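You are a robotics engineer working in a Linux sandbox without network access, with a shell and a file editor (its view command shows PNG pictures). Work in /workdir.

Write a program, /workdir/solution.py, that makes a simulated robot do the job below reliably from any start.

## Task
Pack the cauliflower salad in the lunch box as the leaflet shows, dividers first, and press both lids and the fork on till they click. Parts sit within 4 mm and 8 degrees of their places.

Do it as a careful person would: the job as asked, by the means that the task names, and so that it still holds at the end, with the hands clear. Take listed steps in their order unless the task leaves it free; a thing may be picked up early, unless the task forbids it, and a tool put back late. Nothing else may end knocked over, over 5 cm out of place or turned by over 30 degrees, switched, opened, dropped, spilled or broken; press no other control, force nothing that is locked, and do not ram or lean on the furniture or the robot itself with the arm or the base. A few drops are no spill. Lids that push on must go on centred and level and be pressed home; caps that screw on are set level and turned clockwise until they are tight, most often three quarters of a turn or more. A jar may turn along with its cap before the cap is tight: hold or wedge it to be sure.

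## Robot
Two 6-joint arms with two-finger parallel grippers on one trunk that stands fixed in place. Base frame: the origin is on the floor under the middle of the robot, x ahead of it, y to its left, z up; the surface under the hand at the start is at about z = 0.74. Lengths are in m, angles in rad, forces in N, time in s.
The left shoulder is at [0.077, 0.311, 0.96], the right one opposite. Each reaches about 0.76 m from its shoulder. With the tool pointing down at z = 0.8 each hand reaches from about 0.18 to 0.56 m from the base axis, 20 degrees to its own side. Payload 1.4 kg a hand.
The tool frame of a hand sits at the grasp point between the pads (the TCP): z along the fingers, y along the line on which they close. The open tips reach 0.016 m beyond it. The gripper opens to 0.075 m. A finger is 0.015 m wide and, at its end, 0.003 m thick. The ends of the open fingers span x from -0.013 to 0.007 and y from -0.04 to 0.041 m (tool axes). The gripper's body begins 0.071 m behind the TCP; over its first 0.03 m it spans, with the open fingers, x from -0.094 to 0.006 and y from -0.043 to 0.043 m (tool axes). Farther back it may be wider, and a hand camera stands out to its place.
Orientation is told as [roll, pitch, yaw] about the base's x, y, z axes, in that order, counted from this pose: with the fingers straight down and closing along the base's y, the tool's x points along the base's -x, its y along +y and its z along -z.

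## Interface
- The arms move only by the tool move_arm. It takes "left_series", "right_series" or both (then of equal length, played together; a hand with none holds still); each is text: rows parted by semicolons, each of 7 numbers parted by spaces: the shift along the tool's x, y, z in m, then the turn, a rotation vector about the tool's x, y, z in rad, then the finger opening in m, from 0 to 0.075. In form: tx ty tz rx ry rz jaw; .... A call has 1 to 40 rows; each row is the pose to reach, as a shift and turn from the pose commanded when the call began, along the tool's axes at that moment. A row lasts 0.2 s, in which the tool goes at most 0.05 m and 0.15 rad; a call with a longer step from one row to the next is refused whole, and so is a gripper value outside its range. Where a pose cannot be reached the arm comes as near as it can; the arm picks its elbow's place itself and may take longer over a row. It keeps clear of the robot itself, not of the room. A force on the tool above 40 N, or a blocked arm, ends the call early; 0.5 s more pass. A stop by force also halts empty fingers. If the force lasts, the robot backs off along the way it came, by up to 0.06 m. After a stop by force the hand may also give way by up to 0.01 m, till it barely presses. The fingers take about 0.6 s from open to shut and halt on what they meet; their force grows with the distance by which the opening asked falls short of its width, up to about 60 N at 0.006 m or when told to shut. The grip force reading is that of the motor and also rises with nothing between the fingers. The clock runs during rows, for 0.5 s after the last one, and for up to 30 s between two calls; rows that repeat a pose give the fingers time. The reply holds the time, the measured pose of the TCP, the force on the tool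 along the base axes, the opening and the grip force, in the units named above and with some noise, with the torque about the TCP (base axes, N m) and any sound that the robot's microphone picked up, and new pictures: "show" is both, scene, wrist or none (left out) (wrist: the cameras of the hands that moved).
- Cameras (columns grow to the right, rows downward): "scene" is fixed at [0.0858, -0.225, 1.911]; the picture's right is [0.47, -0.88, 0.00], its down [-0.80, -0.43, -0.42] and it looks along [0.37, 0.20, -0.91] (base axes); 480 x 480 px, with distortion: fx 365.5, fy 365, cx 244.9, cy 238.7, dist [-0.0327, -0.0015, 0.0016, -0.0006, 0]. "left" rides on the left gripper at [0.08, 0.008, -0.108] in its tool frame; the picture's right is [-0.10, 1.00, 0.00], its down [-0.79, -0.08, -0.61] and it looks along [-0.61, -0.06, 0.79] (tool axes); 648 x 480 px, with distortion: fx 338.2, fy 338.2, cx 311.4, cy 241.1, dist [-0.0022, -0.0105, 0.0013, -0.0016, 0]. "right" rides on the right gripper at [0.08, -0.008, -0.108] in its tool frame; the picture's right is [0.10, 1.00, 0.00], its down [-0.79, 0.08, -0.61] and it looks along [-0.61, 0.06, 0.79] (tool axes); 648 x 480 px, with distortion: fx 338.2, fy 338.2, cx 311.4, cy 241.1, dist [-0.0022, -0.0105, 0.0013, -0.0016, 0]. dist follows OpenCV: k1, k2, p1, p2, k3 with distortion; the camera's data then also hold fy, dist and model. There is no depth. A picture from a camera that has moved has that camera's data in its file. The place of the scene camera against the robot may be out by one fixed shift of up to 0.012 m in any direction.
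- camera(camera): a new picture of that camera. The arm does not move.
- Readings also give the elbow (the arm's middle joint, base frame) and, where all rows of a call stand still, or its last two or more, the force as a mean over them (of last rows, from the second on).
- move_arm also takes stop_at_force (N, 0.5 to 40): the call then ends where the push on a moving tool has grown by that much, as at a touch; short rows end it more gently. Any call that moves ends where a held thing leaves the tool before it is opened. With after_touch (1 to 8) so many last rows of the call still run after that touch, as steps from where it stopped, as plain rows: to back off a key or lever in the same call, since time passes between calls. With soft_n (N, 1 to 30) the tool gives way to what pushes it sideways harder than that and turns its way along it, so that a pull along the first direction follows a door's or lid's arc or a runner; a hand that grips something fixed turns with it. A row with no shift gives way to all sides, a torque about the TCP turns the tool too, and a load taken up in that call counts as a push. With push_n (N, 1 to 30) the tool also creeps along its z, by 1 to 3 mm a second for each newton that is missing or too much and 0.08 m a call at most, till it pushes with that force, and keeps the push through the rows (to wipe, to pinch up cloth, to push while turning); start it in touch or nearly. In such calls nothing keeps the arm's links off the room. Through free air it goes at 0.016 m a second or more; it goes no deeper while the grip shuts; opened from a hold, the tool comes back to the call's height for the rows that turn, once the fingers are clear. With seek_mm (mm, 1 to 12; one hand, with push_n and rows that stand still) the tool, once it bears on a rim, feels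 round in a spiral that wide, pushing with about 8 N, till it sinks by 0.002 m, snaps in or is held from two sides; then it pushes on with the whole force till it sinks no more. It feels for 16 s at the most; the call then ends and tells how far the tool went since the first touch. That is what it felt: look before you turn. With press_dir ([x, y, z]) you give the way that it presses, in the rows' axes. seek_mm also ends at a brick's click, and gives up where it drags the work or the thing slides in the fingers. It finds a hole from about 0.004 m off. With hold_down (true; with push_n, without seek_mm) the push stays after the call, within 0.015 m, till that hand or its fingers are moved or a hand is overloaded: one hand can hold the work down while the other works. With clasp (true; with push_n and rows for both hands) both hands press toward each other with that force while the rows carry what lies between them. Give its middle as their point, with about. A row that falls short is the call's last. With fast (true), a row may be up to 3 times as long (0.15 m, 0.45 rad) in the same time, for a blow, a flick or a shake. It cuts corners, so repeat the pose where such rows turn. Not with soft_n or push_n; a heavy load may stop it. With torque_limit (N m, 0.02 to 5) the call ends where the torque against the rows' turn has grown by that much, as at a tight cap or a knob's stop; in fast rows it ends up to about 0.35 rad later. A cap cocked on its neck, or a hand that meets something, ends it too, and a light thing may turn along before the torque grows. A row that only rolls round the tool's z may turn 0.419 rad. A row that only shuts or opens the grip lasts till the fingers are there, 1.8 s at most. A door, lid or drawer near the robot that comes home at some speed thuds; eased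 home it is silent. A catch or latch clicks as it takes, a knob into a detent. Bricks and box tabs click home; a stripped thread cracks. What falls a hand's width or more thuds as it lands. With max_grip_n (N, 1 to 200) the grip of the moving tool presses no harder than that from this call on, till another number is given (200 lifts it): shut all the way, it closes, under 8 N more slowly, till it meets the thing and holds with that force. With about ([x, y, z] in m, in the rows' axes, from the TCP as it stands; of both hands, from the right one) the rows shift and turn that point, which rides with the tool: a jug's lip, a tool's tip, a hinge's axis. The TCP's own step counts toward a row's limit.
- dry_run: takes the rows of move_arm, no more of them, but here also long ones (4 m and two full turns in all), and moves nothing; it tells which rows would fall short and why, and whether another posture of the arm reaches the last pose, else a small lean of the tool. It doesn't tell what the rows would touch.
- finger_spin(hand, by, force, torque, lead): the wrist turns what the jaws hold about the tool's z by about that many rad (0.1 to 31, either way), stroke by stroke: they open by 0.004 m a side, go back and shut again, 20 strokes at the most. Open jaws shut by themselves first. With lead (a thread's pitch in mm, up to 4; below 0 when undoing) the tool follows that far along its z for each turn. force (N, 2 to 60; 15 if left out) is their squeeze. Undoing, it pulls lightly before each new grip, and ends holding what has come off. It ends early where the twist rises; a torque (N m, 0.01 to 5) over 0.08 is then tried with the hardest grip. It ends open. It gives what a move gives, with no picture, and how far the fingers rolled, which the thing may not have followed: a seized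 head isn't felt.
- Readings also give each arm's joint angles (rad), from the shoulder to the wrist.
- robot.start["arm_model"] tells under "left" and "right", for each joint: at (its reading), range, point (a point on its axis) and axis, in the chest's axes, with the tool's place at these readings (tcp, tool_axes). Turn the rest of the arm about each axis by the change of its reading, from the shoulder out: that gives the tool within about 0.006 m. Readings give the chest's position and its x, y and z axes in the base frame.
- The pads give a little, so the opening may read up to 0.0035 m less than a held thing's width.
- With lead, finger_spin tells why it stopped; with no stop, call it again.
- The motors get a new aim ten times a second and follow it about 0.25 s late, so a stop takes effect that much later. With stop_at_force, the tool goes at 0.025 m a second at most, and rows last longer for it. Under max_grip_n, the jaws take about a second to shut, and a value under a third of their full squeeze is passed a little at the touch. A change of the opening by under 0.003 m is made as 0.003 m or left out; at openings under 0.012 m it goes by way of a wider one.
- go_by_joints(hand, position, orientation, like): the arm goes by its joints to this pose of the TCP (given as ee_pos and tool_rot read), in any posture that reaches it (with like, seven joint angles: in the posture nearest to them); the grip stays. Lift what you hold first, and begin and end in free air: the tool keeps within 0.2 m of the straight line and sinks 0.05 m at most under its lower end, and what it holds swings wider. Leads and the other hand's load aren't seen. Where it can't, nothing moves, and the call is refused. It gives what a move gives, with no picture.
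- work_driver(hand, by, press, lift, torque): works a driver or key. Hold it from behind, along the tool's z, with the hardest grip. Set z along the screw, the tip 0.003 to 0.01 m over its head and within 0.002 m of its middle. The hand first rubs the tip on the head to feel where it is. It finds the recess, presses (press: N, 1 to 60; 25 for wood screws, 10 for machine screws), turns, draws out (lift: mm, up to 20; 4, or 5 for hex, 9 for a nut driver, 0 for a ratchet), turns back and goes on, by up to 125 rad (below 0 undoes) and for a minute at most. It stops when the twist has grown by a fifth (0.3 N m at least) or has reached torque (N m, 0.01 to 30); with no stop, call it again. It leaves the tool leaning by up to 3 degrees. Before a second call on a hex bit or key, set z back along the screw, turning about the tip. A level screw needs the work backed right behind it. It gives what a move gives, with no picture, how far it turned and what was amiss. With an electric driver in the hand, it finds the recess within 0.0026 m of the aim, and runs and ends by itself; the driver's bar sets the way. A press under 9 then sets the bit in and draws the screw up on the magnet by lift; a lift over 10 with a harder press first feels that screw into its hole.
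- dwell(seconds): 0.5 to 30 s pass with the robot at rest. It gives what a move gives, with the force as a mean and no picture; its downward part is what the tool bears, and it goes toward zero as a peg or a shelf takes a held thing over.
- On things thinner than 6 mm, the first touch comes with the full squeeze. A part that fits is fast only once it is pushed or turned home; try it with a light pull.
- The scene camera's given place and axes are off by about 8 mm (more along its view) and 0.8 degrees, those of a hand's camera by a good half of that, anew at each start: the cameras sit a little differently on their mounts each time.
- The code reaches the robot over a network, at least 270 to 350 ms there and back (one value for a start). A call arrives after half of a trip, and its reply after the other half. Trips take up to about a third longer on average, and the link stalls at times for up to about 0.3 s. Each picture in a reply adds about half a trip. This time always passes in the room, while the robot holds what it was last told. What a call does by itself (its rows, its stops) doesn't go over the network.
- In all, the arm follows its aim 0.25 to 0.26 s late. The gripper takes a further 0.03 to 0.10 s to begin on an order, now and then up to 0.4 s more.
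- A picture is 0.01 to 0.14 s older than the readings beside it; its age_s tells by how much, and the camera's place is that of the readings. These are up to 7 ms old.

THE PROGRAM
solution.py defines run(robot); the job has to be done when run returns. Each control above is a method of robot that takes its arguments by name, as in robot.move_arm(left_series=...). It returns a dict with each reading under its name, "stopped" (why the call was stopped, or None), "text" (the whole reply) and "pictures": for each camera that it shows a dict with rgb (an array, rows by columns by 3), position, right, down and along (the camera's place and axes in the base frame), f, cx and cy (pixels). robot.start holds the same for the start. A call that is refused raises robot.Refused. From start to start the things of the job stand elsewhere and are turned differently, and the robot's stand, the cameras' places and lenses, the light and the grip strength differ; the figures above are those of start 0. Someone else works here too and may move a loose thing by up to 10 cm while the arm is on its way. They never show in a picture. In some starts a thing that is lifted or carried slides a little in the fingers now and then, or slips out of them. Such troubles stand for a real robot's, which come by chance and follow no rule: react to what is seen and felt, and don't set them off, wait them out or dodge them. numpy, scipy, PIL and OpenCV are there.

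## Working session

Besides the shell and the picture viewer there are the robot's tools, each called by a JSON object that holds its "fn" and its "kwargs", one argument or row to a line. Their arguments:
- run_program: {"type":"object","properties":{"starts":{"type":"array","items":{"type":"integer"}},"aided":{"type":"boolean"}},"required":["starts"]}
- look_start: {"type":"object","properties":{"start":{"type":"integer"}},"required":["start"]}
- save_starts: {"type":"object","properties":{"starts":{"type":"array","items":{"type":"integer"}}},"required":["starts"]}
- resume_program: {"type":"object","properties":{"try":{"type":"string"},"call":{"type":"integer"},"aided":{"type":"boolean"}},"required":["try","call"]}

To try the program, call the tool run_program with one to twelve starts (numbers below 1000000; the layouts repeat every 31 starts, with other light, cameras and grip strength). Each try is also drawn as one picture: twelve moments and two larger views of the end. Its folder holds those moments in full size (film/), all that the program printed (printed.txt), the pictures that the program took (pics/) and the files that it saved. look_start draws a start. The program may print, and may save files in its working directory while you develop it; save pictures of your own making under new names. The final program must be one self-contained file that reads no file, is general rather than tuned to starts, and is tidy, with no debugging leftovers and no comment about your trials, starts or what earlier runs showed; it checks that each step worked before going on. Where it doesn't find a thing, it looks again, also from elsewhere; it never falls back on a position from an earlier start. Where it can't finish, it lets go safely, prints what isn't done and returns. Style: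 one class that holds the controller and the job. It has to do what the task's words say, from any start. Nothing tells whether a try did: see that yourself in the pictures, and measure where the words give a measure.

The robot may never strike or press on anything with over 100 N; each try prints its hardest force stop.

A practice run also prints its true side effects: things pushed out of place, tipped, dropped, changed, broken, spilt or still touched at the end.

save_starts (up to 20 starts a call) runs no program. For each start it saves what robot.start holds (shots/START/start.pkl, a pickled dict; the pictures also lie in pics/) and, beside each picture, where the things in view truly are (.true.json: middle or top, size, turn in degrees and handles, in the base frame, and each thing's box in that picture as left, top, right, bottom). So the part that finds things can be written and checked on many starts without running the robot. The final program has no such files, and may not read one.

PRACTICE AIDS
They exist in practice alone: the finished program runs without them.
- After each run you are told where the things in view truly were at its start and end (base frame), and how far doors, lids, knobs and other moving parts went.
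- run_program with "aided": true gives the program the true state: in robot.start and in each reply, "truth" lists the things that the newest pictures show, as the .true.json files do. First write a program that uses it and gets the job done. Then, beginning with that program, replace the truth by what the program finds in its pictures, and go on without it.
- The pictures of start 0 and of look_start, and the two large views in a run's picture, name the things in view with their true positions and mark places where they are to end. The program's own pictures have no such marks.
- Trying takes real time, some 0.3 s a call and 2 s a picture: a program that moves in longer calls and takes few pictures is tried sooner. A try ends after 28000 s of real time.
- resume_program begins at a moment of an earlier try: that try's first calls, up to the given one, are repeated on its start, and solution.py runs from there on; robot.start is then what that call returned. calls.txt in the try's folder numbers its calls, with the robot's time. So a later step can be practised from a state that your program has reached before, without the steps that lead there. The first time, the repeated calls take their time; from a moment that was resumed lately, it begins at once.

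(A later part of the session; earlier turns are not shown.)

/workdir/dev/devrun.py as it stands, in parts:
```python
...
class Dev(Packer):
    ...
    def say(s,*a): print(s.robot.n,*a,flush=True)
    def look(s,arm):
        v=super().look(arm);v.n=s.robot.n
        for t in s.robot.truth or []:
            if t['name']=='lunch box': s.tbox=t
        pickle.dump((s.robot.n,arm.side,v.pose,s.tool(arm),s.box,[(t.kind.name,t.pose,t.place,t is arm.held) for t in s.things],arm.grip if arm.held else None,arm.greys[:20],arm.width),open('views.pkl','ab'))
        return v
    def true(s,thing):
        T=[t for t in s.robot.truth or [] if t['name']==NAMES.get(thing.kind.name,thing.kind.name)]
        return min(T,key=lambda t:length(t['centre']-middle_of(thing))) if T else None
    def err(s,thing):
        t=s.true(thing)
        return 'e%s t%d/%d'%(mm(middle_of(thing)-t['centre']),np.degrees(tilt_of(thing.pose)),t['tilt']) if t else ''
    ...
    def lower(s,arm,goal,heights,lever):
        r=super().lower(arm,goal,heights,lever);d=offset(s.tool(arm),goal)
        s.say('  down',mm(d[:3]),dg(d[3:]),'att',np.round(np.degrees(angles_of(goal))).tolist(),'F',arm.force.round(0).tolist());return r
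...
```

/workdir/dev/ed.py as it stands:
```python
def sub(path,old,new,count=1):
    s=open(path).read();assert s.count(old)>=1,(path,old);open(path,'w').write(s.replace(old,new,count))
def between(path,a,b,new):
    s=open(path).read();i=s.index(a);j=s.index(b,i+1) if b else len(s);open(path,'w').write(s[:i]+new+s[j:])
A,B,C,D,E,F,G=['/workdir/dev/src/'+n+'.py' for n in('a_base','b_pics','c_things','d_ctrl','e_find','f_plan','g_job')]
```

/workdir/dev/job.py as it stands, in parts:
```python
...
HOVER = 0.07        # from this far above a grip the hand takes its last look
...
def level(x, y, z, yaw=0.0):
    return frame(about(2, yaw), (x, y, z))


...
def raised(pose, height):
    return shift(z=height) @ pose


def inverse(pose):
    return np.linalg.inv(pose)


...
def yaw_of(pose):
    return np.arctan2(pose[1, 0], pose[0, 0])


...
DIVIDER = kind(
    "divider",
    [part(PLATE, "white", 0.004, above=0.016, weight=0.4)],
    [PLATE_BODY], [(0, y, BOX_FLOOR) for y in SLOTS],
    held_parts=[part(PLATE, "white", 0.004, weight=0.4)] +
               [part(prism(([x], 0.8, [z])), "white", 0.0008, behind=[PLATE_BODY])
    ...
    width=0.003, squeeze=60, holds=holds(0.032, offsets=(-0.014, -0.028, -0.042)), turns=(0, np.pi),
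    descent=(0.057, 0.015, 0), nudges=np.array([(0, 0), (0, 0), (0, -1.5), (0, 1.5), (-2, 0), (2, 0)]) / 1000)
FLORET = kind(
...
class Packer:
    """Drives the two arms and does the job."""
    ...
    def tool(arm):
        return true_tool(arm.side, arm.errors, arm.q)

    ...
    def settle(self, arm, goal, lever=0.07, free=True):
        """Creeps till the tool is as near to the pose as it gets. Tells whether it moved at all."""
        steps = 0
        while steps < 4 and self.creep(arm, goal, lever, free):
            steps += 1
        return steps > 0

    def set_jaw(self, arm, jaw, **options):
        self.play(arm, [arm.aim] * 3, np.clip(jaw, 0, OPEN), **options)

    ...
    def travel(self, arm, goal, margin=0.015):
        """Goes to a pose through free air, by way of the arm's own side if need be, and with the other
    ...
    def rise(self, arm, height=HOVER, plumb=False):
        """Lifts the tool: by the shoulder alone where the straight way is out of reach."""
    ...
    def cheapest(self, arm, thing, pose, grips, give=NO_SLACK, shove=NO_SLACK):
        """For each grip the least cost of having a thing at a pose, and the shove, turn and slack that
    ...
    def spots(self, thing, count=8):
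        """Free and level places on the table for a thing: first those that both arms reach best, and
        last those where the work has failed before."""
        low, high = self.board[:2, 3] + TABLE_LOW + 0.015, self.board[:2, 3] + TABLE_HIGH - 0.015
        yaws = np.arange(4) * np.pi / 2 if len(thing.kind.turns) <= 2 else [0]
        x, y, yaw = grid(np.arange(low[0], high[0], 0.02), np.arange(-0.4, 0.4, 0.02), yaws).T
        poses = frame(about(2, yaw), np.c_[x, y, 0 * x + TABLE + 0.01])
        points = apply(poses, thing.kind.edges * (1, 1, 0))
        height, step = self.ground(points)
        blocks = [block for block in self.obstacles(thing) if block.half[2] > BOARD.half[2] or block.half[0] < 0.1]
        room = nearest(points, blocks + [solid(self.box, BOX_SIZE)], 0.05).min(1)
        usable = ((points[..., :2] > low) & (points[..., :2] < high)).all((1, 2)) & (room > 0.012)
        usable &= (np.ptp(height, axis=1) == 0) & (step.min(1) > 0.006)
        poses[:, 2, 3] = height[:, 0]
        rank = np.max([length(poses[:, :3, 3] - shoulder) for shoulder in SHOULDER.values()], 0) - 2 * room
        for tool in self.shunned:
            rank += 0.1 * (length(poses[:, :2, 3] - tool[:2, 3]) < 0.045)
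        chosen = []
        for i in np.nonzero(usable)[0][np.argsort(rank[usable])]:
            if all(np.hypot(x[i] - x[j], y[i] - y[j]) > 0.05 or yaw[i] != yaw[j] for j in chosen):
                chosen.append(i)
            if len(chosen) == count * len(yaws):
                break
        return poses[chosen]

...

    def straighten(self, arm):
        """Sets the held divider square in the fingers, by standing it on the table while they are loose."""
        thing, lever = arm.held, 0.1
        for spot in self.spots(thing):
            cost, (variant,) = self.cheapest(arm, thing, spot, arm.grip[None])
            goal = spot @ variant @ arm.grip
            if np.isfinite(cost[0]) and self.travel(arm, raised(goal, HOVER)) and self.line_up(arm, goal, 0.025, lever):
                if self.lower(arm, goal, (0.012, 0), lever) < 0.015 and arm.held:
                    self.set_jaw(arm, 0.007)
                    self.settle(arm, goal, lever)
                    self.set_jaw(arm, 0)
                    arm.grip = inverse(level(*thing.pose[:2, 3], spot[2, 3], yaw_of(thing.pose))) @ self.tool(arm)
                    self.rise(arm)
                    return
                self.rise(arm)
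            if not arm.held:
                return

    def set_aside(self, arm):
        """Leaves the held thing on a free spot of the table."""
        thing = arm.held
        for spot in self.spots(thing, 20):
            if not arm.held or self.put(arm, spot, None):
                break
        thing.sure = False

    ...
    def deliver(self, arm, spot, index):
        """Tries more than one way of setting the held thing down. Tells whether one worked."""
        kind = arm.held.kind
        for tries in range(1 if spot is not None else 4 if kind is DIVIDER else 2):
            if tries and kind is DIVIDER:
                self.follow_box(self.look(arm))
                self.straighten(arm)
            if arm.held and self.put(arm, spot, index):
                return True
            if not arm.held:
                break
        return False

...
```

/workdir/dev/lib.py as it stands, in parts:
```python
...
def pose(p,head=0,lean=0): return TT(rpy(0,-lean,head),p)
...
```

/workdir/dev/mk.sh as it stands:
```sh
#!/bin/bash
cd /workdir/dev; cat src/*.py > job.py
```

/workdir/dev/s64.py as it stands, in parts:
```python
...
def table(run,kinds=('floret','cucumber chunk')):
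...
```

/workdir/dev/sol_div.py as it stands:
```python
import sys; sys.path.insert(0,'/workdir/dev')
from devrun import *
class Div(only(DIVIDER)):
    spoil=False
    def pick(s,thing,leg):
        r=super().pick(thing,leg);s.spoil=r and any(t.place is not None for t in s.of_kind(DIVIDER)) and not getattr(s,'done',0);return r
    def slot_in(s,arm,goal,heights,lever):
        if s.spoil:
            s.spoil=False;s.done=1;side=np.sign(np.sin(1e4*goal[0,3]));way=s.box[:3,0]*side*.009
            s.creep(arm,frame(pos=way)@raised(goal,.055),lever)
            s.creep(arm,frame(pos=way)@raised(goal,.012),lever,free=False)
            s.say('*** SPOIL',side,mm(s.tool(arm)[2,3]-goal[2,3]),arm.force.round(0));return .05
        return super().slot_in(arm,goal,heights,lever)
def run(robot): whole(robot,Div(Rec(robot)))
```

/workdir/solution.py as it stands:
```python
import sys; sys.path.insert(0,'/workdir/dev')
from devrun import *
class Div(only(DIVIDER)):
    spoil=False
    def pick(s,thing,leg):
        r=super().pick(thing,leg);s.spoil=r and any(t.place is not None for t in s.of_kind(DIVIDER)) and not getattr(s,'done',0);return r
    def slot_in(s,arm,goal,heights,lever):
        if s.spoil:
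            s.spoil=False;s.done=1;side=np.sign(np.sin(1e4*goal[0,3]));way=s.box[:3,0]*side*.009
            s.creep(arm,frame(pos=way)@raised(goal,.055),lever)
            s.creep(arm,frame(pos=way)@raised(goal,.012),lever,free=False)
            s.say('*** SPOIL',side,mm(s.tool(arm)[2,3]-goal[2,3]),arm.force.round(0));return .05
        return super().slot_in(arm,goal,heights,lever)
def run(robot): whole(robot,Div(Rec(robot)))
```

```bash
cd /workdir/dev && cat > e_.py <<'EOF'
from ed import *
between(F,"    def straighten(","    def set_aside(",'''    def straighten(self, arm):
        """Sets the held divider square in the fingers: they hold it lightly and stand it on the table.
        As one end may hang low, it goes there high above all else."""
        thing, lever = arm.held, 0.1
        self.rise(arm, 0.04)
        for spot in self.spots(thing) if arm.held else ():
            cost, (variant,) = self.cheapest(arm, thing, spot, arm.grip[None])
            goal, down = spot @ variant @ arm.grip, False
            if np.isfinite(cost[0]) and self.travel(arm, raised(goal, HOVER + 0.04), 0.045):
                down = self.lower(arm, goal, (0.07, 0.04, 0.02, 0), lever) < 0.035 and arm.held
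                if down:
                    self.set_jaw(arm, 0, max_grip_n=4)
                    self.settle(arm, raised(goal, -0.003), lever, free=False)
                    self.set_jaw(arm, 0, max_grip_n=DIVIDER.squeeze)
                    arm.grip = inverse(level(*thing.pose[:2, 3], spot[2, 3], yaw_of(thing.pose))) @ self.tool(arm)
                self.rise(arm, HOVER + 0.02)
            if down or not arm.held:
                return

''')
sub(F,"""        usable = ((points[..., :2] > low) & (points[..., :2] < high)).all((1, 2)) & (room > 0.012)
""","""        usable = ((points[..., :2] > low) & (points[..., :2] < high)).all((1, 2))
        usable &= room > (0.025 if thing.kind is DIVIDER else 0.012)
""")
sub(C,"nudges=np.array([(0, 0), (0, 0), (0, -1.5), (0, 1.5), (-2, 0), (2, 0)]) / 1000)","nudges=np.array([(0, 0), (-1, -0.7), (-1, 0.7)]) / 1000)")
sub(G,"4 if kind is DIVIDER else 2","7 if kind is DIVIDER else 2")
EOF
python e_.py && ./mk.sh && cat >> devrun.py <<'EOF'
def _straighten(s,arm):
    s.say('STRAIGHTEN');Packer.straighten(s,arm)
    if arm.held: Dev.look(s,arm);s.say('  straightened',s.err(arm.held),s.true(arm.held)['foot_top_z'])
Dev.straighten=_straighten
EOF
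cp sol_div.py ../solution.py
```

```text
(no output)
```

{"fn": "run_program", "kwargs": {
  "starts": [171,202,65,156,160,193],
  "aided": true
}}

```text
start 171: the program ran to its end; ended at 462 s after 184 calls; force stops 0; side effects: none; picture: runs/053_start171/film.png
truly, at the start (base frame, m): lunch box middle [0.583, -0.034, 0.765], turned -87.0 degrees; divider middle [0.477, -0.309, 0.767], turned -78.0 degrees; divider middle [0.52, -0.299, 0.767], turned -78.0 degrees; raw floret middle [0.494, 0.479, 0.757], turned -144.0 degrees; raw floret middle [0.708, 0.233, 0.765], turned -11.0 degrees; raw floret middle [0.724, 0.383, 0.765], turned 4.0 degrees; raw floret middle [0.437, 0.087, 0.757], turned 60.0 degrees; raw floret middle [0.648, 0.307, 0.765], turned 98.0 degrees; raw floret middle [0.552, 0.294, 0.765], turned 163.0 degrees; cucumber chunk middle [0.57, 0.134, 0.752], turned -22.0 degrees; cucumber chunk middle [0.515, 0.409, 0.756], turned 178.0 degrees; cucumber chunk middle [0.653, 0.129, 0.752], turned -10.0 degrees; sweet corn cup middle [0.486, 0.183, 0.759], turned -87.0 degrees; dressing pot middle [0.446, 0.262, 0.758], turned 18.0 degrees; dressing pot lid middle [0.44, 0.386, 0.746], turned 124.0 degrees; lunch box lid middle [0.673, -0.415, 0.754], turned -89.0 degrees
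truly, at the end (base frame, m): lunch box middle [0.585, -0.031, 0.765], turned -87.0 degrees; divider middle [0.589, -0.077, 0.766], turned 3.0 degrees; divider middle [0.585, -0.02, 0.766], turned 3.0 degrees; raw floret middle [0.494, 0.479, 0.757], turned -144.0 degrees; raw floret middle [0.708, 0.233, 0.765], turned -11.0 degrees; raw floret middle [0.724, 0.383, 0.765], turned 4.0 degrees; raw floret middle [0.437, 0.087, 0.757], turned 60.0 degrees; raw floret middle [0.648, 0.307, 0.765], turned 98.0 degrees; raw floret middle [0.552, 0.294, 0.765], turned 163.0 degrees; cucumber chunk middle [0.57, 0.134, 0.752], turned -22.0 degrees; cucumber chunk middle [0.515, 0.409, 0.756], turned 178.0 degrees; cucumber chunk middle [0.653, 0.129, 0.752], turned -10.0 degrees; sweet corn cup middle [0.486, 0.183, 0.759], turned -87.0 degrees; dressing pot middle [0.446, 0.262, 0.758], turned 18.0 degrees; dressing pot lid middle [0.44, 0.386, 0.746], turned 124.0 degrees; lunch box lid middle [0.673, -0.415, 0.754], turned -89.0 degrees
 1 sc0.99 seen0.79 d [-0.3, -0.4, -0.0] est[-0.3, -0.4, -0.0] t0 TRUE[0.6, 0.7, 0.0] t0
104 PICK divider [ 0.478 -0.311] right cost0.5 direct
106   confirm divider 1 sc0.91 seen0.83 d [5.0, 1.7, 0.0] e[3.4, -1.0, 0.2] t0/7
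117   down [1.0, -0.7, -0.2] [0.4, -0.0, 0.1] att [-78.0, 30.0, -0.0] F [-5.0, -1.0, 1.0]
121   grip sc0.91 seen0.41 w 2.1 d [-0.3, 0.0, 0.0] [0.2, -0.4, 0.1] e[1.6, 1.1, 0.2] t0/0
124   grip sc0.91 seen0.41 w 2.1 d [-0.0, -0.1, -0.1] [0.1, -0.1, 0.1] e[1.2, 1.4, 0.1] t0/0
126   grip sc0.91 seen0.41 w 2.1 d [-0.1, -0.0, 0.1] [0.0, -0.1, 0.0] e[0.7, 0.4, -0.8] t1/1
128 *** SPOIL -1.0 35.1 [ 0. -2.  9.]
130   grip sc0.75 seen0.39 w 2.1 d [-1.9, 0.0, -1.0] [0.1, 1.4, 0.2] e[5.6, 2.0, 3.1] t0/9
132   grip sc0.81 seen0.38 w 2.1 d [0.8, -0.2, -0.7] [0.1, 0.8, 0.1] e[3.9, 0.7, 3.2] t0/8
135   down [4.0, 2.0, 32.3] [0.4, -0.8, 0.4] att [4.0, 31.0, 0.0] F [0.0, 0.0, 10.0]
135   SLOT from 61.6 to 32.3 el-0.46 F [0.0, 0.0, 10.0]
137   grip sc0.68 seen0.37 w 2.1 d [-2.0, -0.0, -0.7] [0.1, 1.3, 0.2] e[8.1, 1.7, 6.2] t0/14
139   grip sc0.75 seen0.37 w 2.1 d [0.6, -0.2, -0.4] [0.1, 0.9, 0.1] e[6.9, 0.4, 5.9] t1/12
142   down [5.7, 1.8, 30.8] [0.5, -1.9, 0.3] att [4.0, 33.0, 0.0] F [-2.0, -1.0, 8.0]
142   SLOT from 61.5 to 30.8 el-0.37 F [-2.0, -1.0, 8.0]
143   PUT FAILED
144 STRAIGHTEN
150   down [10.0, 3.0, 31.6] [0.8, -2.8, 0.0] att [1.0, 33.0, 0.0] F [-2.0, 0.0, 10.0]
158   straightened e[6.9, 0.4, 1.7] t0/1 [0.833, 0.878]
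160   grip sc0.74 seen0.37 w 2.1 d [0.3, -0.1, -0.5] [-0.1, 0.1, -0.1] e[5.9, 1.5, 0.7] t0/1
165   grip sc0.74 seen0.37 w 2.1 d [0.3, 0.1, -0.8] [-0.1, 0.1, -0.1] e[5.3, 1.3, 1.0] t0/1
168   grip sc0.74 seen0.37 w 2.1 d [0.5, 0.0, -0.9] [-0.1, 0.1, -0.1] e[3.4, 0.2, 1.5] t1/2
169   SLOT from 58.7 to 47.7 el-0.39 F [-4.0, -2.0, 7.0]
171   grip sc0.75 seen0.38 w 2.1 d [0.7, -0.0, -0.6] [-0.1, 0.2, -0.0] e[3.3, 1.5, 1.5] t0/1
174   grip sc0.92 seen0.40 w 2.1 d [2.9, 0.2, -0.2] [-0.3, -0.0, -0.1] e[0.4, 0.6, -0.0] t1/1
176   grip sc0.92 seen0.40 w 2.1 d [0.2, 0.1, 0.4] [-0.1, 0.2, 0.0] e[1.1, 0.6, -0.5] t1/1
180   down [-0.2, 0.1, -0.3] [-0.5, -0.2, -0.2] att [4.0, 35.0, 0.0] F [1.0, 0.0, 3.0]
180   SLOT from 58.8 to -0.3 el-0.36 F [1.0, 0.0, 3.0]
180   let go est[-1.1, -0.8, -0.2] t0 F [1.0, 0.0, 3.0]
183   confirm divider 1 sc0.99 seen0.72 d [-0.2, 0.1, -0.0] est[-0.2, 0.1, -0.0] t0 TRUE[1.4, -0.4, 0.0] t0
183 DONE divider
Not done: floret, cucumber chunk, corn cup, dressing pot, dressing pot lid, lunch box lid, fork
184 END 446 37

start 202: the program ran to its end; ended at 404 s after 165 calls; force stops 0; side effects: none; picture: runs/053_start202/film.png
truly, at the start (base frame, m): lunch box middle [0.583, -0.034, 0.765], turned -87.0 degrees; divider middle [0.477, -0.309, 0.767], turned -78.0 degrees; divider middle [0.52, -0.3, 0.767], turned -78.0 degrees; raw floret middle [0.494, 0.479, 0.757], turned -144.0 degrees; raw floret middle [0.708, 0.232, 0.765], turned -12.0 degrees; raw floret middle [0.724, 0.383, 0.765], turned 4.0 degrees; raw floret middle [0.437, 0.086, 0.757], turned 60.0 degrees; raw floret middle [0.648, 0.307, 0.765], turned 98.0 degrees; raw floret middle [0.552, 0.294, 0.765], turned 163.0 degrees; cucumber chunk middle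 [0.57, 0.134, 0.752], turned -22.0 degrees; cucumber chunk middle [0.515, 0.409, 0.756], turned 178.0 degrees; cucumber chunk middle [0.653, 0.129, 0.752], turned -10.0 degrees; sweet corn cup middle [0.486, 0.182, 0.759], turned -87.0 degrees; dressing pot middle [0.446, 0.262, 0.758], turned 18.0 degrees; dressing pot lid middle [0.44, 0.386, 0.746], turned 124.0 degrees; lunch box lid middle [0.673, -0.415, 0.754], turned -89.0 degrees
truly, at the end (base frame, m): lunch box middle [0.591, -0.028, 0.765], turned -86.0 degrees; divider middle [0.595, -0.073, 0.766], turned 4.0 degrees; divider middle [0.591, -0.016, 0.766], turned 4.0 degrees; raw floret middle [0.494, 0.479, 0.757], turned -144.0 degrees; raw floret middle [0.708, 0.232, 0.765], turned -12.0 degrees; raw floret middle [0.724, 0.383, 0.765], turned 4.0 degrees; raw floret middle [0.437, 0.086, 0.757], turned 60.0 degrees; raw floret middle [0.648, 0.307, 0.765], turned 98.0 degrees; raw floret middle [0.552, 0.294, 0.765], turned 163.0 degrees; cucumber chunk middle [0.57, 0.134, 0.752], turned -22.0 degrees; cucumber chunk middle [0.515, 0.409, 0.756], turned 178.0 degrees; cucumber chunk middle [0.653, 0.129, 0.752], turned -10.0 degrees; sweet corn cup middle [0.486, 0.182, 0.759], turned -87.0 degrees; dressing pot middle [0.446, 0.262, 0.758], turned 18.0 degrees; dressing pot lid middle [0.44, 0.386, 0.746], turned 124.0 degrees; lunch box lid middle [0.673, -0.415, 0.754], turned -89.0 degrees
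 'floret']
76 PICK divider [ 0.524 -0.299] right cost0.9 direct
78   confirm divider 1 sc1.00 seen0.91 d [-2.4, -2.9, 0.4] e[1.4, -2.2, -2.0] t0/0
88   down [-0.1, -0.0, 2.2] [-0.0, -1.1, -0.1] att [-77.0, 30.0, -0.0] F [-0.0, 1.0, 2.0]
92   grip sc0.88 seen0.36 w 2.0 d [1.1, 0.0, -0.7] [0.1, -0.1, 0.0] e[1.3, 2.4, -0.9] t0/0
95   grip sc0.89 seen0.35 w 2.0 d [-0.1, -0.1, -0.1] [0.1, -0.1, 0.0] e[0.8, 1.5, -2.4] t0/0
100   grip sc0.88 seen0.35 w 2.0 d [0.0, -0.0, -0.1] [0.0, -0.0, 0.0] e[1.4, 1.4, -1.9] t1/1
103   grip sc0.88 seen0.35 w 2.0 d [-0.0, -0.0, -0.0] [0.0, -0.0, 0.0] e[1.5, 1.5, -1.0] t1/1
108   down [-0.8, -0.2, -1.7] [-0.1, -0.1, -0.1] att [3.0, 30.0, 0.0] F [2.0, 1.0, 2.0]
108   SLOT from 56.9 to -1.7 el-0.65 F [2.0, 1.0, 2.0]
108   let go est[-0.8, -0.2, -1.6] t0 F [2.0, 1.0, 2.0]
111   confirm divider 1 sc0.99 seen0.79 d [-0.1, -0.3, -0.0] est[-0.2, -0.3, -0.0] t0 TRUE[0.6, -0.3, 0.0] t0
111 PICK divider [ 0.478 -0.31 ] right cost0.5 direct
113   confirm divider 1 sc1.00 seen0.83 d [-1.2, -0.3, 0.0] e[0.8, -1.2, -0.2] t0/0
122   down [0.1, -0.3, -1.5] [0.2, 0.4, -0.2] att [-77.0, 30.0, -0.0] F [-5.0, -1.0, 2.0]
126   grip sc0.91 seen0.40 w 2.0 d [-0.3, -0.1, 0.4] [0.1, -0.6, 0.1] e[1.3, 1.3, -0.1] t0/0
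128   grip sc0.91 seen0.39 w 2.0 d [-0.0, -0.0, -0.0] [0.0, -0.1, 0.0] e[0.8, 1.6, -0.3] t0/0
131   grip sc0.92 seen0.39 w 2.0 d [-0.0, -0.0, -0.1] [0.0, -0.0, 0.0] e[1.4, 1.4, 0.8] t1/1
133 *** SPOIL -1.0 38.0 [ 0. -0. 11.]
135   grip sc0.79 seen0.39 w 2.0 d [-0.8, -0.0, -1.1] [0.1, 0.9, 0.1] e[2.6, 2.3, 2.0] t0/6
140   grip sc0.84 seen0.39 w 2.0 d [0.5, -0.1, -0.8] [0.0, 0.5, 0.0] e[1.8, 1.2, 3.3] t1/4
142   grip sc0.88 seen0.38 w 2.0 d [0.4, -0.0, -0.8] [-0.0, 0.4, 0.0] e[0.7, 1.0, 2.7] t1/4
143   SLOT from 63.9 to 48.5 el-0.57 F [-7.0, -4.0, 4.0]
145   grip sc0.88 seen0.38 w 2.0 d [0.5, -0.0, -0.8] [-0.0, 0.4, -0.0] e[1.2, 1.7, 3.8] t1/5
150   grip sc0.88 seen0.38 w 2.0 d [0.4, -0.0, -0.7] [-0.0, 0.4, -0.0] e[-0.7, 0.9, 3.1] t1/3
155   grip sc0.92 seen0.37 w 2.0 d [1.1, -0.1, -1.2] [-0.1, 1.1, 0.0] e[-1.9, 0.9, 3.6] t0/3
161   down [6.1, 2.4, 2.8] [0.7, -2.2, -0.1] att [4.0, 32.0, -0.0] F [3.0, 2.0, 3.0]
161   SLOT from 57.5 to 2.8 el-0.42 F [3.0, 2.0, 3.0]
161   let go est[5.6, 2.7, 3.4] t2 F [3.0, 2.0, 3.0]
164   confirm divider 1 sc0.99 seen0.77 d [0.1, -0.1, 0.0] est[0.1, -0.1, 0.0] t0 TRUE[1.0, 0.6, 0.0] t0
164 DONE divider
Not done: floret, cucumber chunk, corn cup, dressing pot, dressing pot lid, lunch box lid, fork
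165 END 366 37

start 65: the program ran to its end; ended at 387 s after 144 calls; force stops 0; side effects: none; picture: runs/053_start65/film.png
truly, at the start (base frame, m): lunch box middle [0.439, -0.107, 0.765], turned -96.0 degrees; divider middle [0.311, -0.358, 0.767], turned -91.0 degrees; divider middle [0.355, -0.358, 0.767], turned -91.0 degrees; raw floret middle [0.422, 0.333, 0.765], turned -90.0 degrees; raw floret middle [0.476, 0.169, 0.765], turned 92.0 degrees; raw floret middle [0.574, 0.333, 0.765], turned 4.0 degrees; raw floret middle [0.595, 0.216, 0.765], turned 97.0 degrees; raw floret middle [0.498, 0.257, 0.765], turned 98.0 degrees; raw floret middle [0.48, 0.073, 0.757], turned -132.0 degrees; cucumber chunk middle [0.297, 0.024, 0.752], turned -170.0 degrees; cucumber chunk middle [0.329, 0.419, 0.752], turned -144.0 degrees; cucumber chunk middle [0.545, 0.421, 0.752], turned -3.0 degrees; sweet corn cup middle [0.309, 0.114, 0.759], turned -125.0 degrees; dressing pot middle [0.318, 0.207, 0.758], turned -103.0 degrees; dressing pot lid middle [0.319, 0.282, 0.746], turned 93.0 degrees; lunch box lid middle [0.522, -0.444, 0.754], turned -92.0 degrees
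truly, at the end (base frame, m): lunch box middle [0.438, -0.109, 0.765], turned -96.0 degrees; divider middle [0.433, -0.155, 0.766], turned 174.0 degrees; divider middle [0.44, -0.098, 0.766], turned 174.0 degrees; raw floret middle [0.422, 0.333, 0.765], turned -90.0 degrees; raw floret middle [0.476, 0.169, 0.765], turned 92.0 degrees; raw floret middle [0.574, 0.333, 0.765], turned 4.0 degrees; raw floret middle [0.595, 0.216, 0.765], turned 97.0 degrees; raw floret middle [0.498, 0.257, 0.765], turned 98.0 degrees; raw floret middle [0.48, 0.073, 0.757], turned -132.0 degrees; cucumber chunk middle [0.297, 0.024, 0.752], turned -170.0 degrees; cucumber chunk middle [0.329, 0.419, 0.752], turned -144.0 degrees; cucumber chunk middle [0.545, 0.421, 0.752], turned -3.0 degrees; sweet corn cup middle [0.309, 0.114, 0.759], turned -125.0 degrees; dressing pot middle [0.318, 0.207, 0.758], turned -103.0 degrees; dressing pot lid middle [0.319, 0.282, 0.746], turned 93.0 degrees; lunch box lid middle [0.522, -0.444, 0.754], turned -92.0 degrees
54 SURVEY
73   missing [] unsure []
73 PICK divider [ 0.355 -0.36 ] right cost0.0 direct
75   confirm divider 1 sc0.91 seen1.00 d [-0.4, 1.1, 0.0] e[-0.3, -1.3, 0.3] t0/0
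85   down [-0.6, -0.6, -0.3] [0.7, -0.3, -0.3] att [89.0, -0.0, 0.0] F [0.0, -0.0, 3.0]
89   grip sc0.85 seen0.41 w 2.2 d [-0.2, 0.2, 0.2] [-0.0, -1.5, 0.1] e[-0.3, -0.2, -1.0] t1/1
95   grip sc0.82 seen0.41 w 2.2 d [-0.0, 0.0, 0.1] [0.0, -0.3, 0.0] e[-0.8, -0.0, -0.8] t1/1
98   grip sc0.83 seen0.41 w 2.2 d [-0.1, -0.0, 0.1] [-0.0, 0.0, 0.0] e[-0.5, 0.1, 0.1] t2/0
101   down [-0.9, 0.4, 1.0] [0.0, 0.2, -0.1] att [-6.0, -1.0, 0.0] F [-1.0, 0.0, 5.0]
101   SLOT from 57.1 to 1.0 el-0.21 F [-1.0, 0.0, 5.0]
101   let go est[-1.0, 0.3, 0.9] t0 F [-1.0, 0.0, 5.0]
104   confirm divider 1 sc0.99 seen0.81 d [1.0, -0.2, -0.3] est[1.0, -0.1, -0.3] t0 TRUE[0.8, -0.1, 0.0] t0
104 PICK divider [ 0.311 -0.36 ] right cost0.0 direct
106   confirm divider 1 sc0.99 seen1.00 d [-0.0, 2.7, 0.1] e[0.1, 0.8, 0.2] t0/0
116   down [-0.1, 0.2, 0.6] [0.2, 0.0, -0.2] att [89.0, -0.0, 0.0] F [1.0, -1.0, 3.0]
120   grip sc0.91 seen0.41 w 2.2 d [1.3, 0.1, 0.2] [-0.0, -0.0, 0.1] e[0.1, 0.7, -0.4] t0/1
124   grip sc0.81 seen0.41 w 2.2 d [-0.1, 0.1, -0.1] [0.0, -1.4, 0.0] e[-0.8, -0.1, -0.8] t1/0
126   grip sc0.83 seen0.41 w 2.2 d [0.0, -0.0, -0.1] [0.0, 0.1, 0.0] e[-0.6, -0.1, -0.6] t2/1
128 *** SPOIL 1.0 33.7 [-3.  0. 11.]
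130   grip sc0.74 seen0.41 w 2.2 d [-1.6, -0.1, 1.2] [-0.1, -2.1, -0.2] e[-1.7, -0.7, -2.8] t2/7
135   grip sc0.87 seen0.41 w 2.2 d [-1.1, 0.2, -0.0] [-0.0, -1.5, -0.0] e[-1.4, -0.7, -3.1] t2/6
137   grip sc0.83 seen0.36 w 2.2 d [-1.2, 0.1, -0.4] [0.0, -1.7, 0.0] e[-1.4, -0.1, -2.8] t3/6
140   down [-0.5, -0.1, 1.1] [-0.3, 0.6, -0.1] att [-6.0, -7.0, -0.0] F [-5.0, -1.0, 2.0]
140   SLOT from 56.3 to 1.1 el-0.18 F [-5.0, -1.0, 2.0]
140   let go est[-1.7, -1.0, 1.0] t0 F [-5.0, -1.0, 2.0]
143   confirm divider 1 sc0.97 seen0.81 d [0.5, -0.1, -0.3] est[0.5, -0.1, -0.3] t0 TRUE[-0.5, -0.5, 0.0] t0
143 DONE divider
Not done: floret, cucumber chunk, corn cup, dressing pot, dressing pot lid, lunch box lid, fork
144 END 358 34

start 156: the program ran to its end; ended at 394 s after 151 calls; force stops 0; side effects: none; picture: runs/053_start156/film.png
truly, at the start (base frame, m): lunch box middle [0.491, 0.037, 0.765], turned -94.0 degrees; divider middle [0.343, -0.198, 0.767], turned -93.0 degrees; divider middle [0.387, -0.2, 0.767], turned -93.0 degrees; raw floret middle [0.518, 0.527, 0.757], turned 27.0 degrees; raw floret middle [0.518, 0.353, 0.765], turned 53.0 degrees; raw floret middle [0.624, 0.433, 0.765], turned 4.0 degrees; raw floret middle [0.36, 0.514, 0.757], turned -110.0 degrees; raw floret middle [0.635, 0.512, 0.757], turned -32.0 degrees; raw floret middle [0.655, 0.352, 0.765], turned 83.0 degrees; cucumber chunk middle [0.442, 0.527, 0.752], turned -43.0 degrees; cucumber chunk middle [0.452, 0.258, 0.76], turned 40.0 degrees; cucumber chunk middle [0.54, 0.277, 0.76], turned -5.0 degrees; sweet corn cup middle [0.332, 0.197, 0.759], turned -136.0 degrees; dressing pot middle [0.344, 0.301, 0.758], turned -79.0 degrees; dressing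 pot lid middle [0.358, 0.427, 0.746], turned -38.0 degrees; lunch box lid middle [0.552, -0.372, 0.754], turned -89.0 degrees
truly, at the end (base frame, m): lunch box middle [0.494, 0.038, 0.765], turned -94.0 degrees; divider middle [0.491, -0.007, 0.766], turned 176.0 degrees; divider middle [0.495, 0.049, 0.766], turned 176.0 degrees; raw floret middle [0.518, 0.527, 0.757], turned 27.0 degrees; raw floret middle [0.518, 0.353, 0.765], turned 53.0 degrees; raw floret middle [0.624, 0.433, 0.765], turned 4.0 degrees; raw floret middle [0.36, 0.514, 0.757], turned -110.0 degrees; raw floret middle [0.635, 0.512, 0.757], turned -32.0 degrees; raw floret middle [0.655, 0.352, 0.765], turned 83.0 degrees; cucumber chunk middle [0.442, 0.527, 0.752], turned -43.0 degrees; cucumber chunk middle [0.452, 0.258, 0.76], turned 40.0 degrees; cucumber chunk middle [0.54, 0.277, 0.76], turned -5.0 degrees; sweet corn cup middle [0.332, 0.197, 0.759], turned -136.0 degrees; dressing pot middle [0.344, 0.301, 0.758], turned -79.0 degrees; dressing pot lid middle [0.358, 0.427, 0.746], turned -38.0 degrees; lunch box lid middle [0.552, -0.372, 0.754], turned -89.0 degrees
56 SURVEY
75   missing [] unsure []
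75 PICK divider [ 0.388 -0.201] right cost0.4 direct
77   confirm divider 1 sc1.00 seen0.98 d [-0.8, -0.5, -0.0] e[0.5, -1.9, 0.4] t0/0
87   down [1.5, 0.1, 0.7] [0.5, 0.3, 0.1] att [88.0, 22.0, 0.0] F [0.0, 0.0, 3.0]
91   grip sc0.87 seen0.34 w 2.0 d [-0.4, -0.0, -0.2] [0.0, 0.0, 0.0] e[0.5, -1.1, -0.7] t0/0
93   grip sc0.86 seen0.34 w 2.0 d [-0.1, -0.0, -0.0] [0.0, -0.1, 0.0] e[0.1, -1.3, 0.3] t0/1
98   grip sc0.86 seen0.34 w 2.0 d [-0.1, -0.0, 0.0] [0.0, -0.1, 0.0] e[0.9, -2.0, 0.6] t2/2
102   down [-0.1, -0.5, 0.4] [0.1, 0.4, 0.1] att [-4.0, 23.0, -0.0] F [-3.0, -3.0, 2.0]
102   SLOT from 58.1 to 0.4 el-0.57 F [-3.0, -3.0, 2.0]
102   let go est[-0.2, -0.4, 0.2] t0 F [-3.0, -3.0, 2.0]
105   confirm divider 1 sc0.97 seen0.78 d [-0.4, -0.6, -0.0] est[-0.4, -0.6, -0.0] t0 TRUE[0.3, -0.2, 0.0] t0
105 PICK divider [ 0.344 -0.2  ] right cost0.0 direct
107   confirm divider 1 sc1.00 seen0.87 d [0.3, -0.5, -0.0] e[-0.4, -2.1, 0.1] t0/0
114   down [-0.0, -0.2, 0.2] [-0.2, 0.7, 0.0] att [89.0, 15.0, 0.0] F [-0.0, 0.0, 3.0]
118   grip sc0.88 seen0.40 w 2.0 d [0.2, -0.1, -0.4] [0.1, -0.1, 0.1] e[0.3, -0.5, -0.1] t0/1
124   grip sc0.89 seen0.40 w 2.0 d [-0.0, -0.1, -0.2] [0.0, -0.1, 0.0] e[0.7, -0.8, -0.0] t0/0
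129   grip sc0.90 seen0.40 w 2.0 d [0.1, -0.0, -0.2] [0.0, 0.2, 0.0] e[0.4, -1.9, 0.3] t1/1
131 *** SPOIL -1.0 40.7 [ 3.  0. 14.]
133   grip sc0.89 seen0.40 w 2.0 d [0.6, 0.0, -0.6] [0.0, 0.4, 0.0] e[0.9, -1.0, 1.5] t0/4
136   grip sc0.88 seen0.40 w 2.0 d [0.3, -0.0, -0.4] [0.0, 0.4, -0.0] e[0.8, -1.8, 1.2] t1/3
138   grip sc0.89 seen0.40 w 2.0 d [0.2, -0.0, -0.2] [-0.0, 0.3, -0.0] e[0.6, -1.6, 1.7] t1/3
143   down [2.7, 0.2, 4.0] [0.9, -0.4, -0.1] att [-4.0, 16.0, 0.0] F [1.0, 1.0, 3.0]
143   SLOT from 57.9 to 4.0 el-0.46 F [1.0, 1.0, 3.0]
147   let go est[1.4, -0.1, 3.8] t0 F [-1.0, -0.0, 5.0]
150   confirm divider 1 sc0.98 seen0.78 d [-0.7, 0.4, -0.1] est[-0.7, 0.3, -0.1] t0 TRUE[-0.2, 0.7, 0.0] t0
150 DONE divider
Not done: floret, cucumber chunk, corn cup, dressing pot, dressing pot lid, lunch box lid, fork
151 END 352 35

start 160: the program ran to its end; ended at 843 s after 381 calls; force stops 0; side effects: none; picture: runs/053_start160/film.png
truly, at the start (base frame, m): lunch box middle [0.445, -0.113, 0.765], turned -89.0 degrees; divider middle [0.304, -0.335, 0.767], turned -80.0 degrees; divider middle [0.347, -0.328, 0.767], turned -80.0 degrees; raw floret middle [0.434, 0.432, 0.757], turned -111.0 degrees; raw floret middle [0.485, 0.097, 0.757], turned -22.0 degrees; raw floret middle [0.567, 0.428, 0.757], turned -31.0 degrees; raw floret middle [0.585, 0.348, 0.765], turned 93.0 degrees; raw floret middle [0.498, 0.257, 0.765], turned 98.0 degrees; raw floret middle [0.605, 0.267, 0.765], turned -140.0 degrees; cucumber chunk middle [0.401, 0.219, 0.76], turned -81.0 degrees; cucumber chunk middle [0.32, 0.434, 0.752], turned -177.0 degrees; cucumber chunk middle [0.4, 0.064, 0.752], turned 63.0 degrees; sweet corn cup middle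 [0.309, 0.003, 0.759], turned -121.0 degrees; dressing pot middle [0.318, 0.221, 0.758], turned -123.0 degrees; dressing pot lid middle [0.323, 0.321, 0.746], turned -53.0 degrees; lunch box lid middle [0.51, -0.488, 0.754], turned 80.0 degrees
truly, at the end (base frame, m): lunch box middle [0.412, -0.124, 0.765], turned -90.0 degrees; divider middle [0.413, -0.169, 0.766], turned 180.0 degrees; divider middle [0.413, -0.112, 0.766], turned -180.0 degrees; raw floret middle [0.485, 0.097, 0.757], turned -22.0 degrees; raw floret middle [0.567, 0.428, 0.757], turned -31.0 degrees; raw floret middle [0.585, 0.348, 0.765], turned 93.0 degrees; raw floret middle [0.498, 0.257, 0.765], turned 98.0 degrees; raw floret middle [0.605, 0.267, 0.765], turned -140.0 degrees; cucumber chunk middle [0.401, 0.219, 0.76], turned -81.0 degrees; cucumber chunk middle [0.32, 0.434, 0.752], turned -177.0 degrees; cucumber chunk middle [0.4, 0.064, 0.752], turned 63.0 degrees; sweet corn cup middle [0.306, 0.004, 0.759], turned -122.0 degrees; dressing pot middle [0.318, 0.221, 0.758], turned -123.0 degrees; dressing pot lid middle [0.323, 0.321, 0.746], turned -53.0 degrees; lunch box lid middle [0.51, -0.488, 0.754], turned 80.0 degrees; picnic fork middle [0.308, -0.16, 0.746], turned -99.0 degrees
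-0.3] t0/4
320   grip sc0.82 seen0.41 w 2.2 d [0.1, -0.0, -0.1] [0.0, 0.3, 0.0] e[-0.2, 0.5, -0.3] t1/2
322   grip sc0.82 seen0.41 w 2.2 d [0.1, 0.0, 0.2] [-0.0, -0.0, -0.0] e[-0.0, 0.7, -0.1] t1/2
325   down [-4.5, -1.0, 23.9] [-0.7, 1.0, 0.2] att [1.0, -4.0, 0.0] F [-2.0, -1.0, 7.0]
325   SLOT from 54.7 to 23.9 el-0.06 F [-2.0, -1.0, 7.0]
327   grip sc0.83 seen0.41 w 2.2 d [-0.2, 0.0, 0.1] [-0.0, -0.1, 0.0] e[-1.2, 0.4, 0.6] t1/4
329   grip sc0.82 seen0.41 w 2.2 d [0.0, 0.0, 0.1] [-0.0, 0.0, -0.0] e[-0.1, 0.1, -0.0] t2/1
332   down [-2.7, -0.2, 32.6] [-0.6, 0.2, 0.1] att [1.0, -5.0, 0.0] F [3.0, -0.0, 13.0]
332   SLOT from 60.5 to 32.6 el-0.03 F [3.0, -0.0, 13.0]
334   grip sc0.74 seen0.41 w 2.2 d [2.3, 0.1, -0.3] [0.1, 1.4, 0.1] e[-2.0, 0.8, 0.9] t1/8
336   grip sc0.80 seen0.41 w 2.2 d [0.1, -0.1, -0.2] [0.0, 0.7, 0.0] e[-0.7, 1.2, 1.1] t2/4
338   grip sc0.78 seen0.41 w 2.2 d [0.0, -0.0, -0.1] [0.0, 0.1, 0.0] e[-0.8, 0.4, 0.9] t2/3
341   down [-1.7, -1.0, 26.7] [-0.1, 0.6, -0.2] att [1.0, -2.0, 0.0] F [4.0, 1.0, 10.0]
341   SLOT from 63.5 to 26.7 el0.02 F [4.0, 1.0, 10.0]
342   PUT FAILED
342   PUT FAILED
342   PUT FAILED
342   PUT FAILED
342   PUT FAILED
   ! 343 move_arm ["stopped in row 17 (right hand): the force on the tool changed by as much as was asked; the commanded pose now lies on the row's line, as far along as the tool got"]
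345   let go est[-6.0, -2.1, 28.0] t0 F [-0.0, -0.0, 0.0]
347 STUDY divider [ 0.41  -0.169]
353   studied [0.52, 0.89] est[-6.2, -0.4, 22.7] t18 TRUE[-5.7, -1.3, 23.0] t19
353 PICK divider [ 0.402 -0.17 ] right cost0.3 direct
355   confirm divider 1 sc0.98 seen1.00 d [-1.2, -0.4, -0.0] est[-7.6, -0.6, 22.7] t18 TRUE[-5.9, -1.3, 23.0] t19
362   down [-1.7, -0.6, -1.0] [-0.2, 0.0, 0.2] att [0.0, -11.0, 0.0] F [1.0, -0.0, 2.0]
366   grip sc0.90 seen0.31 w 2.1 d [-1.5, 0.1, -0.8] [-0.0, 1.0, 0.0] e[0.3, 0.9, 2.1] t0/1
370   grip sc0.90 seen0.31 w 2.1 d [0.0, -0.0, 0.0] [-0.0, 0.0, 0.0] e[-0.3, 0.3, 1.5] t0/1
373   grip sc0.90 seen0.31 w 2.1 d [-0.0, -0.0, 0.0] [-0.0, 0.0, 0.0] e[0.3, 0.1, 1.0] t2/2
377   down [-1.3, -1.3, 1.6] [0.0, 0.4, -0.3] att [0.0, 8.0, -0.0] F [-2.0, -1.0, 5.0]
377   SLOT from 56.5 to 1.6 el0.40 F [-2.0, -1.0, 5.0]
377   let go est[-1.4, -1.5, 1.4] t0 F [-2.0, -1.0, 5.0]
380   confirm divider 1 sc0.97 seen0.78 d [-1.1, 0.2, -0.1] est[-1.1, 0.2, -0.1] t0 TRUE[1.3, 0.8, 0.0] t0
380 DONE divider
Not done: floret, cucumber chunk, corn cup, dressing pot, dressing pot lid, lunch box lid, fork
381 END 935 50

start 193: the program ran to its end; ended at 416 s after 160 calls; force stops 0; side effects: none; picture: runs/053_start193/film.png
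truly, at the start (base frame, m): lunch box middle [0.553, 0.072, 0.765], turned -90.0 degrees; divider middle [0.412, -0.215, 0.767], turned -103.0 degrees; divider middle [0.455, -0.225, 0.767], turned -103.0 degrees; raw floret middle [0.522, 0.483, 0.765], turned -90.0 degrees; raw floret middle [0.704, 0.39, 0.765], turned 101.0 degrees; raw floret middle [0.674, 0.483, 0.765], turned 4.0 degrees; raw floret middle [0.443, 0.569, 0.757], turned 85.0 degrees; raw floret middle [0.592, 0.583, 0.757], turned -68.0 degrees; raw floret middle [0.48, 0.232, 0.757], turned -24.0 degrees; cucumber chunk middle [0.497, 0.418, 0.76], turned -10.0 degrees; cucumber chunk middle [0.462, 0.502, 0.752], turned 157.0 degrees; cucumber chunk middle [0.593, 0.255, 0.752], turned -61.0 degrees; sweet corn cup middle [0.402, 0.234, 0.759], turned 11.0 degrees; dressing pot middle [0.423, 0.397, 0.758], turned 93.0 degrees; dressing pot lid middle [0.363, 0.515, 0.746], turned -149.0 degrees; lunch box lid middle [0.642, -0.277, 0.754], turned -89.0 degrees
truly, at the end (base frame, m): lunch box middle [0.562, 0.074, 0.765], turned -90.0 degrees; divider middle [0.562, 0.028, 0.766], turned -180.0 degrees; divider middle [0.562, 0.085, 0.766], turned -180.0 degrees; raw floret middle [0.522, 0.483, 0.765], turned -90.0 degrees; raw floret middle [0.704, 0.39, 0.765], turned 101.0 degrees; raw floret middle [0.674, 0.483, 0.765], turned 4.0 degrees; raw floret middle [0.443, 0.569, 0.757], turned 85.0 degrees; raw floret middle [0.592, 0.583, 0.757], turned -68.0 degrees; raw floret middle [0.48, 0.232, 0.757], turned -24.0 degrees; cucumber chunk middle [0.497, 0.418, 0.76], turned -10.0 degrees; cucumber chunk middle [0.462, 0.502, 0.752], turned 157.0 degrees; cucumber chunk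 middle [0.593, 0.255, 0.752], turned -61.0 degrees; sweet corn cup middle [0.402, 0.234, 0.759], turned 11.0 degrees; dressing pot middle [0.423, 0.397, 0.758], turned 93.0 degrees; dressing pot lid middle [0.363, 0.515, 0.746], turned -149.0 degrees; lunch box lid middle [0.642, -0.277, 0.754], turned -89.0 degrees
52 SURVEY
71   missing [] unsure []
71 PICK divider [ 0.457 -0.226] right cost2.2 direct
73   confirm divider 1 sc1.00 seen0.87 d [0.4, -0.7, -0.2] e[1.9, -1.4, 0.0] t0/0
83   down [1.8, -0.5, -0.7] [-0.1, -0.4, -0.1] att [78.0, 37.0, 0.0] F [-1.0, 0.0, 2.0]
87   grip sc0.96 seen0.32 w 1.9 d [0.1, 0.1, 0.1] [-0.1, -0.2, -0.0] e[0.8, 0.9, 0.3] t0/1
89   grip sc0.97 seen0.32 w 1.9 d [-0.0, -0.0, -0.0] [-0.0, 0.0, 0.0] e[1.6, -1.0, 0.5] t0/1
94   grip sc0.97 seen0.32 w 1.9 d [0.0, -0.0, 0.0] [0.0, 0.0, 0.0] e[2.4, -0.4, 1.6] t1/1
99   down [0.7, 0.9, -0.9] [0.3, -0.3, -0.1] att [0.0, 37.0, -0.0] F [2.0, 2.0, 3.0]
99   SLOT from 54.1 to -0.9 el-0.63 F [2.0, 2.0, 3.0]
99   let go est[0.8, 0.9, -0.7] t0 F [2.0, 2.0, 3.0]
102   confirm divider 1 sc1.00 seen0.77 d [-0.6, -0.7, -0.1] est[-0.6, -0.7, -0.1] t0 TRUE[-0.1, -0.3, 0.0] t0
102 PICK divider [ 0.414 -0.216] right cost0.5 direct
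104   confirm divider 1 sc0.62 seen0.78 d [4.3, -0.9, 0.2] e[1.8, -1.2, 0.3] t0/3
113   down [-1.3, 0.3, -1.1] [-0.4, 0.2, -0.2] att [77.0, 30.0, 0.0] F [1.0, -1.0, 3.0]
117   grip sc0.91 seen0.40 w 1.9 d [0.4, 0.1, 0.7] [-0.1, -0.3, 0.0] e[2.2, 0.6, 0.5] t0/1
123   grip sc0.91 seen0.40 w 1.9 d [0.1, -0.0, 0.2] [-0.0, 0.1, 0.0] e[2.9, 0.8, -1.4] t0/0
128   grip sc0.91 seen0.40 w 1.9 d [0.0, 0.0, 0.2] [-0.0, 0.0, 0.0] e[3.7, -0.4, 1.6] t2/3
133   grip sc0.92 seen0.40 w 1.9 d [0.0, 0.0, 0.0] [-0.0, 0.0, 0.0] e[3.6, -0.4, 0.4] t2/2
137 *** SPOIL 1.0 10.0 [0. 2. 2.]
139   grip sc0.92 seen0.41 w 1.9 d [-0.1, -0.0, 0.2] [-0.0, -0.1, -0.0] e[4.9, -0.4, 1.2] t0/1
144   grip sc0.81 seen0.40 w 1.9 d [-0.0, -0.0, -0.2] [0.0, -0.1, -0.0] e[3.8, -0.2, 0.2] t5/6
149   grip sc0.90 seen0.40 w 1.9 d [0.0, 0.0, -0.1] [-0.0, 0.0, -0.0] e[4.1, -0.7, 0.9] t2/3
156   down [0.5, 0.2, -1.6] [0.2, -0.3, 0.0] att [0.0, 29.0, -0.0] F [7.0, 7.0, 5.0]
156   SLOT from 64.0 to -1.6 el-0.65 F [7.0, 7.0, 5.0]
156   let go est[-0.4, -0.5, -1.5] t0 F [7.0, 7.0, 5.0]
159   confirm divider 1 sc1.00 seen0.72 d [-1.3, -0.1, -0.2] est[-1.3, -0.1, -0.2] t0 TRUE[-0.2, -0.2, 0.0] t0
159 DONE divider
Not done: floret, cucumber chunk, corn cup, dressing pot, dressing pot lid, lunch box lid, fork
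160 END 382 32
```

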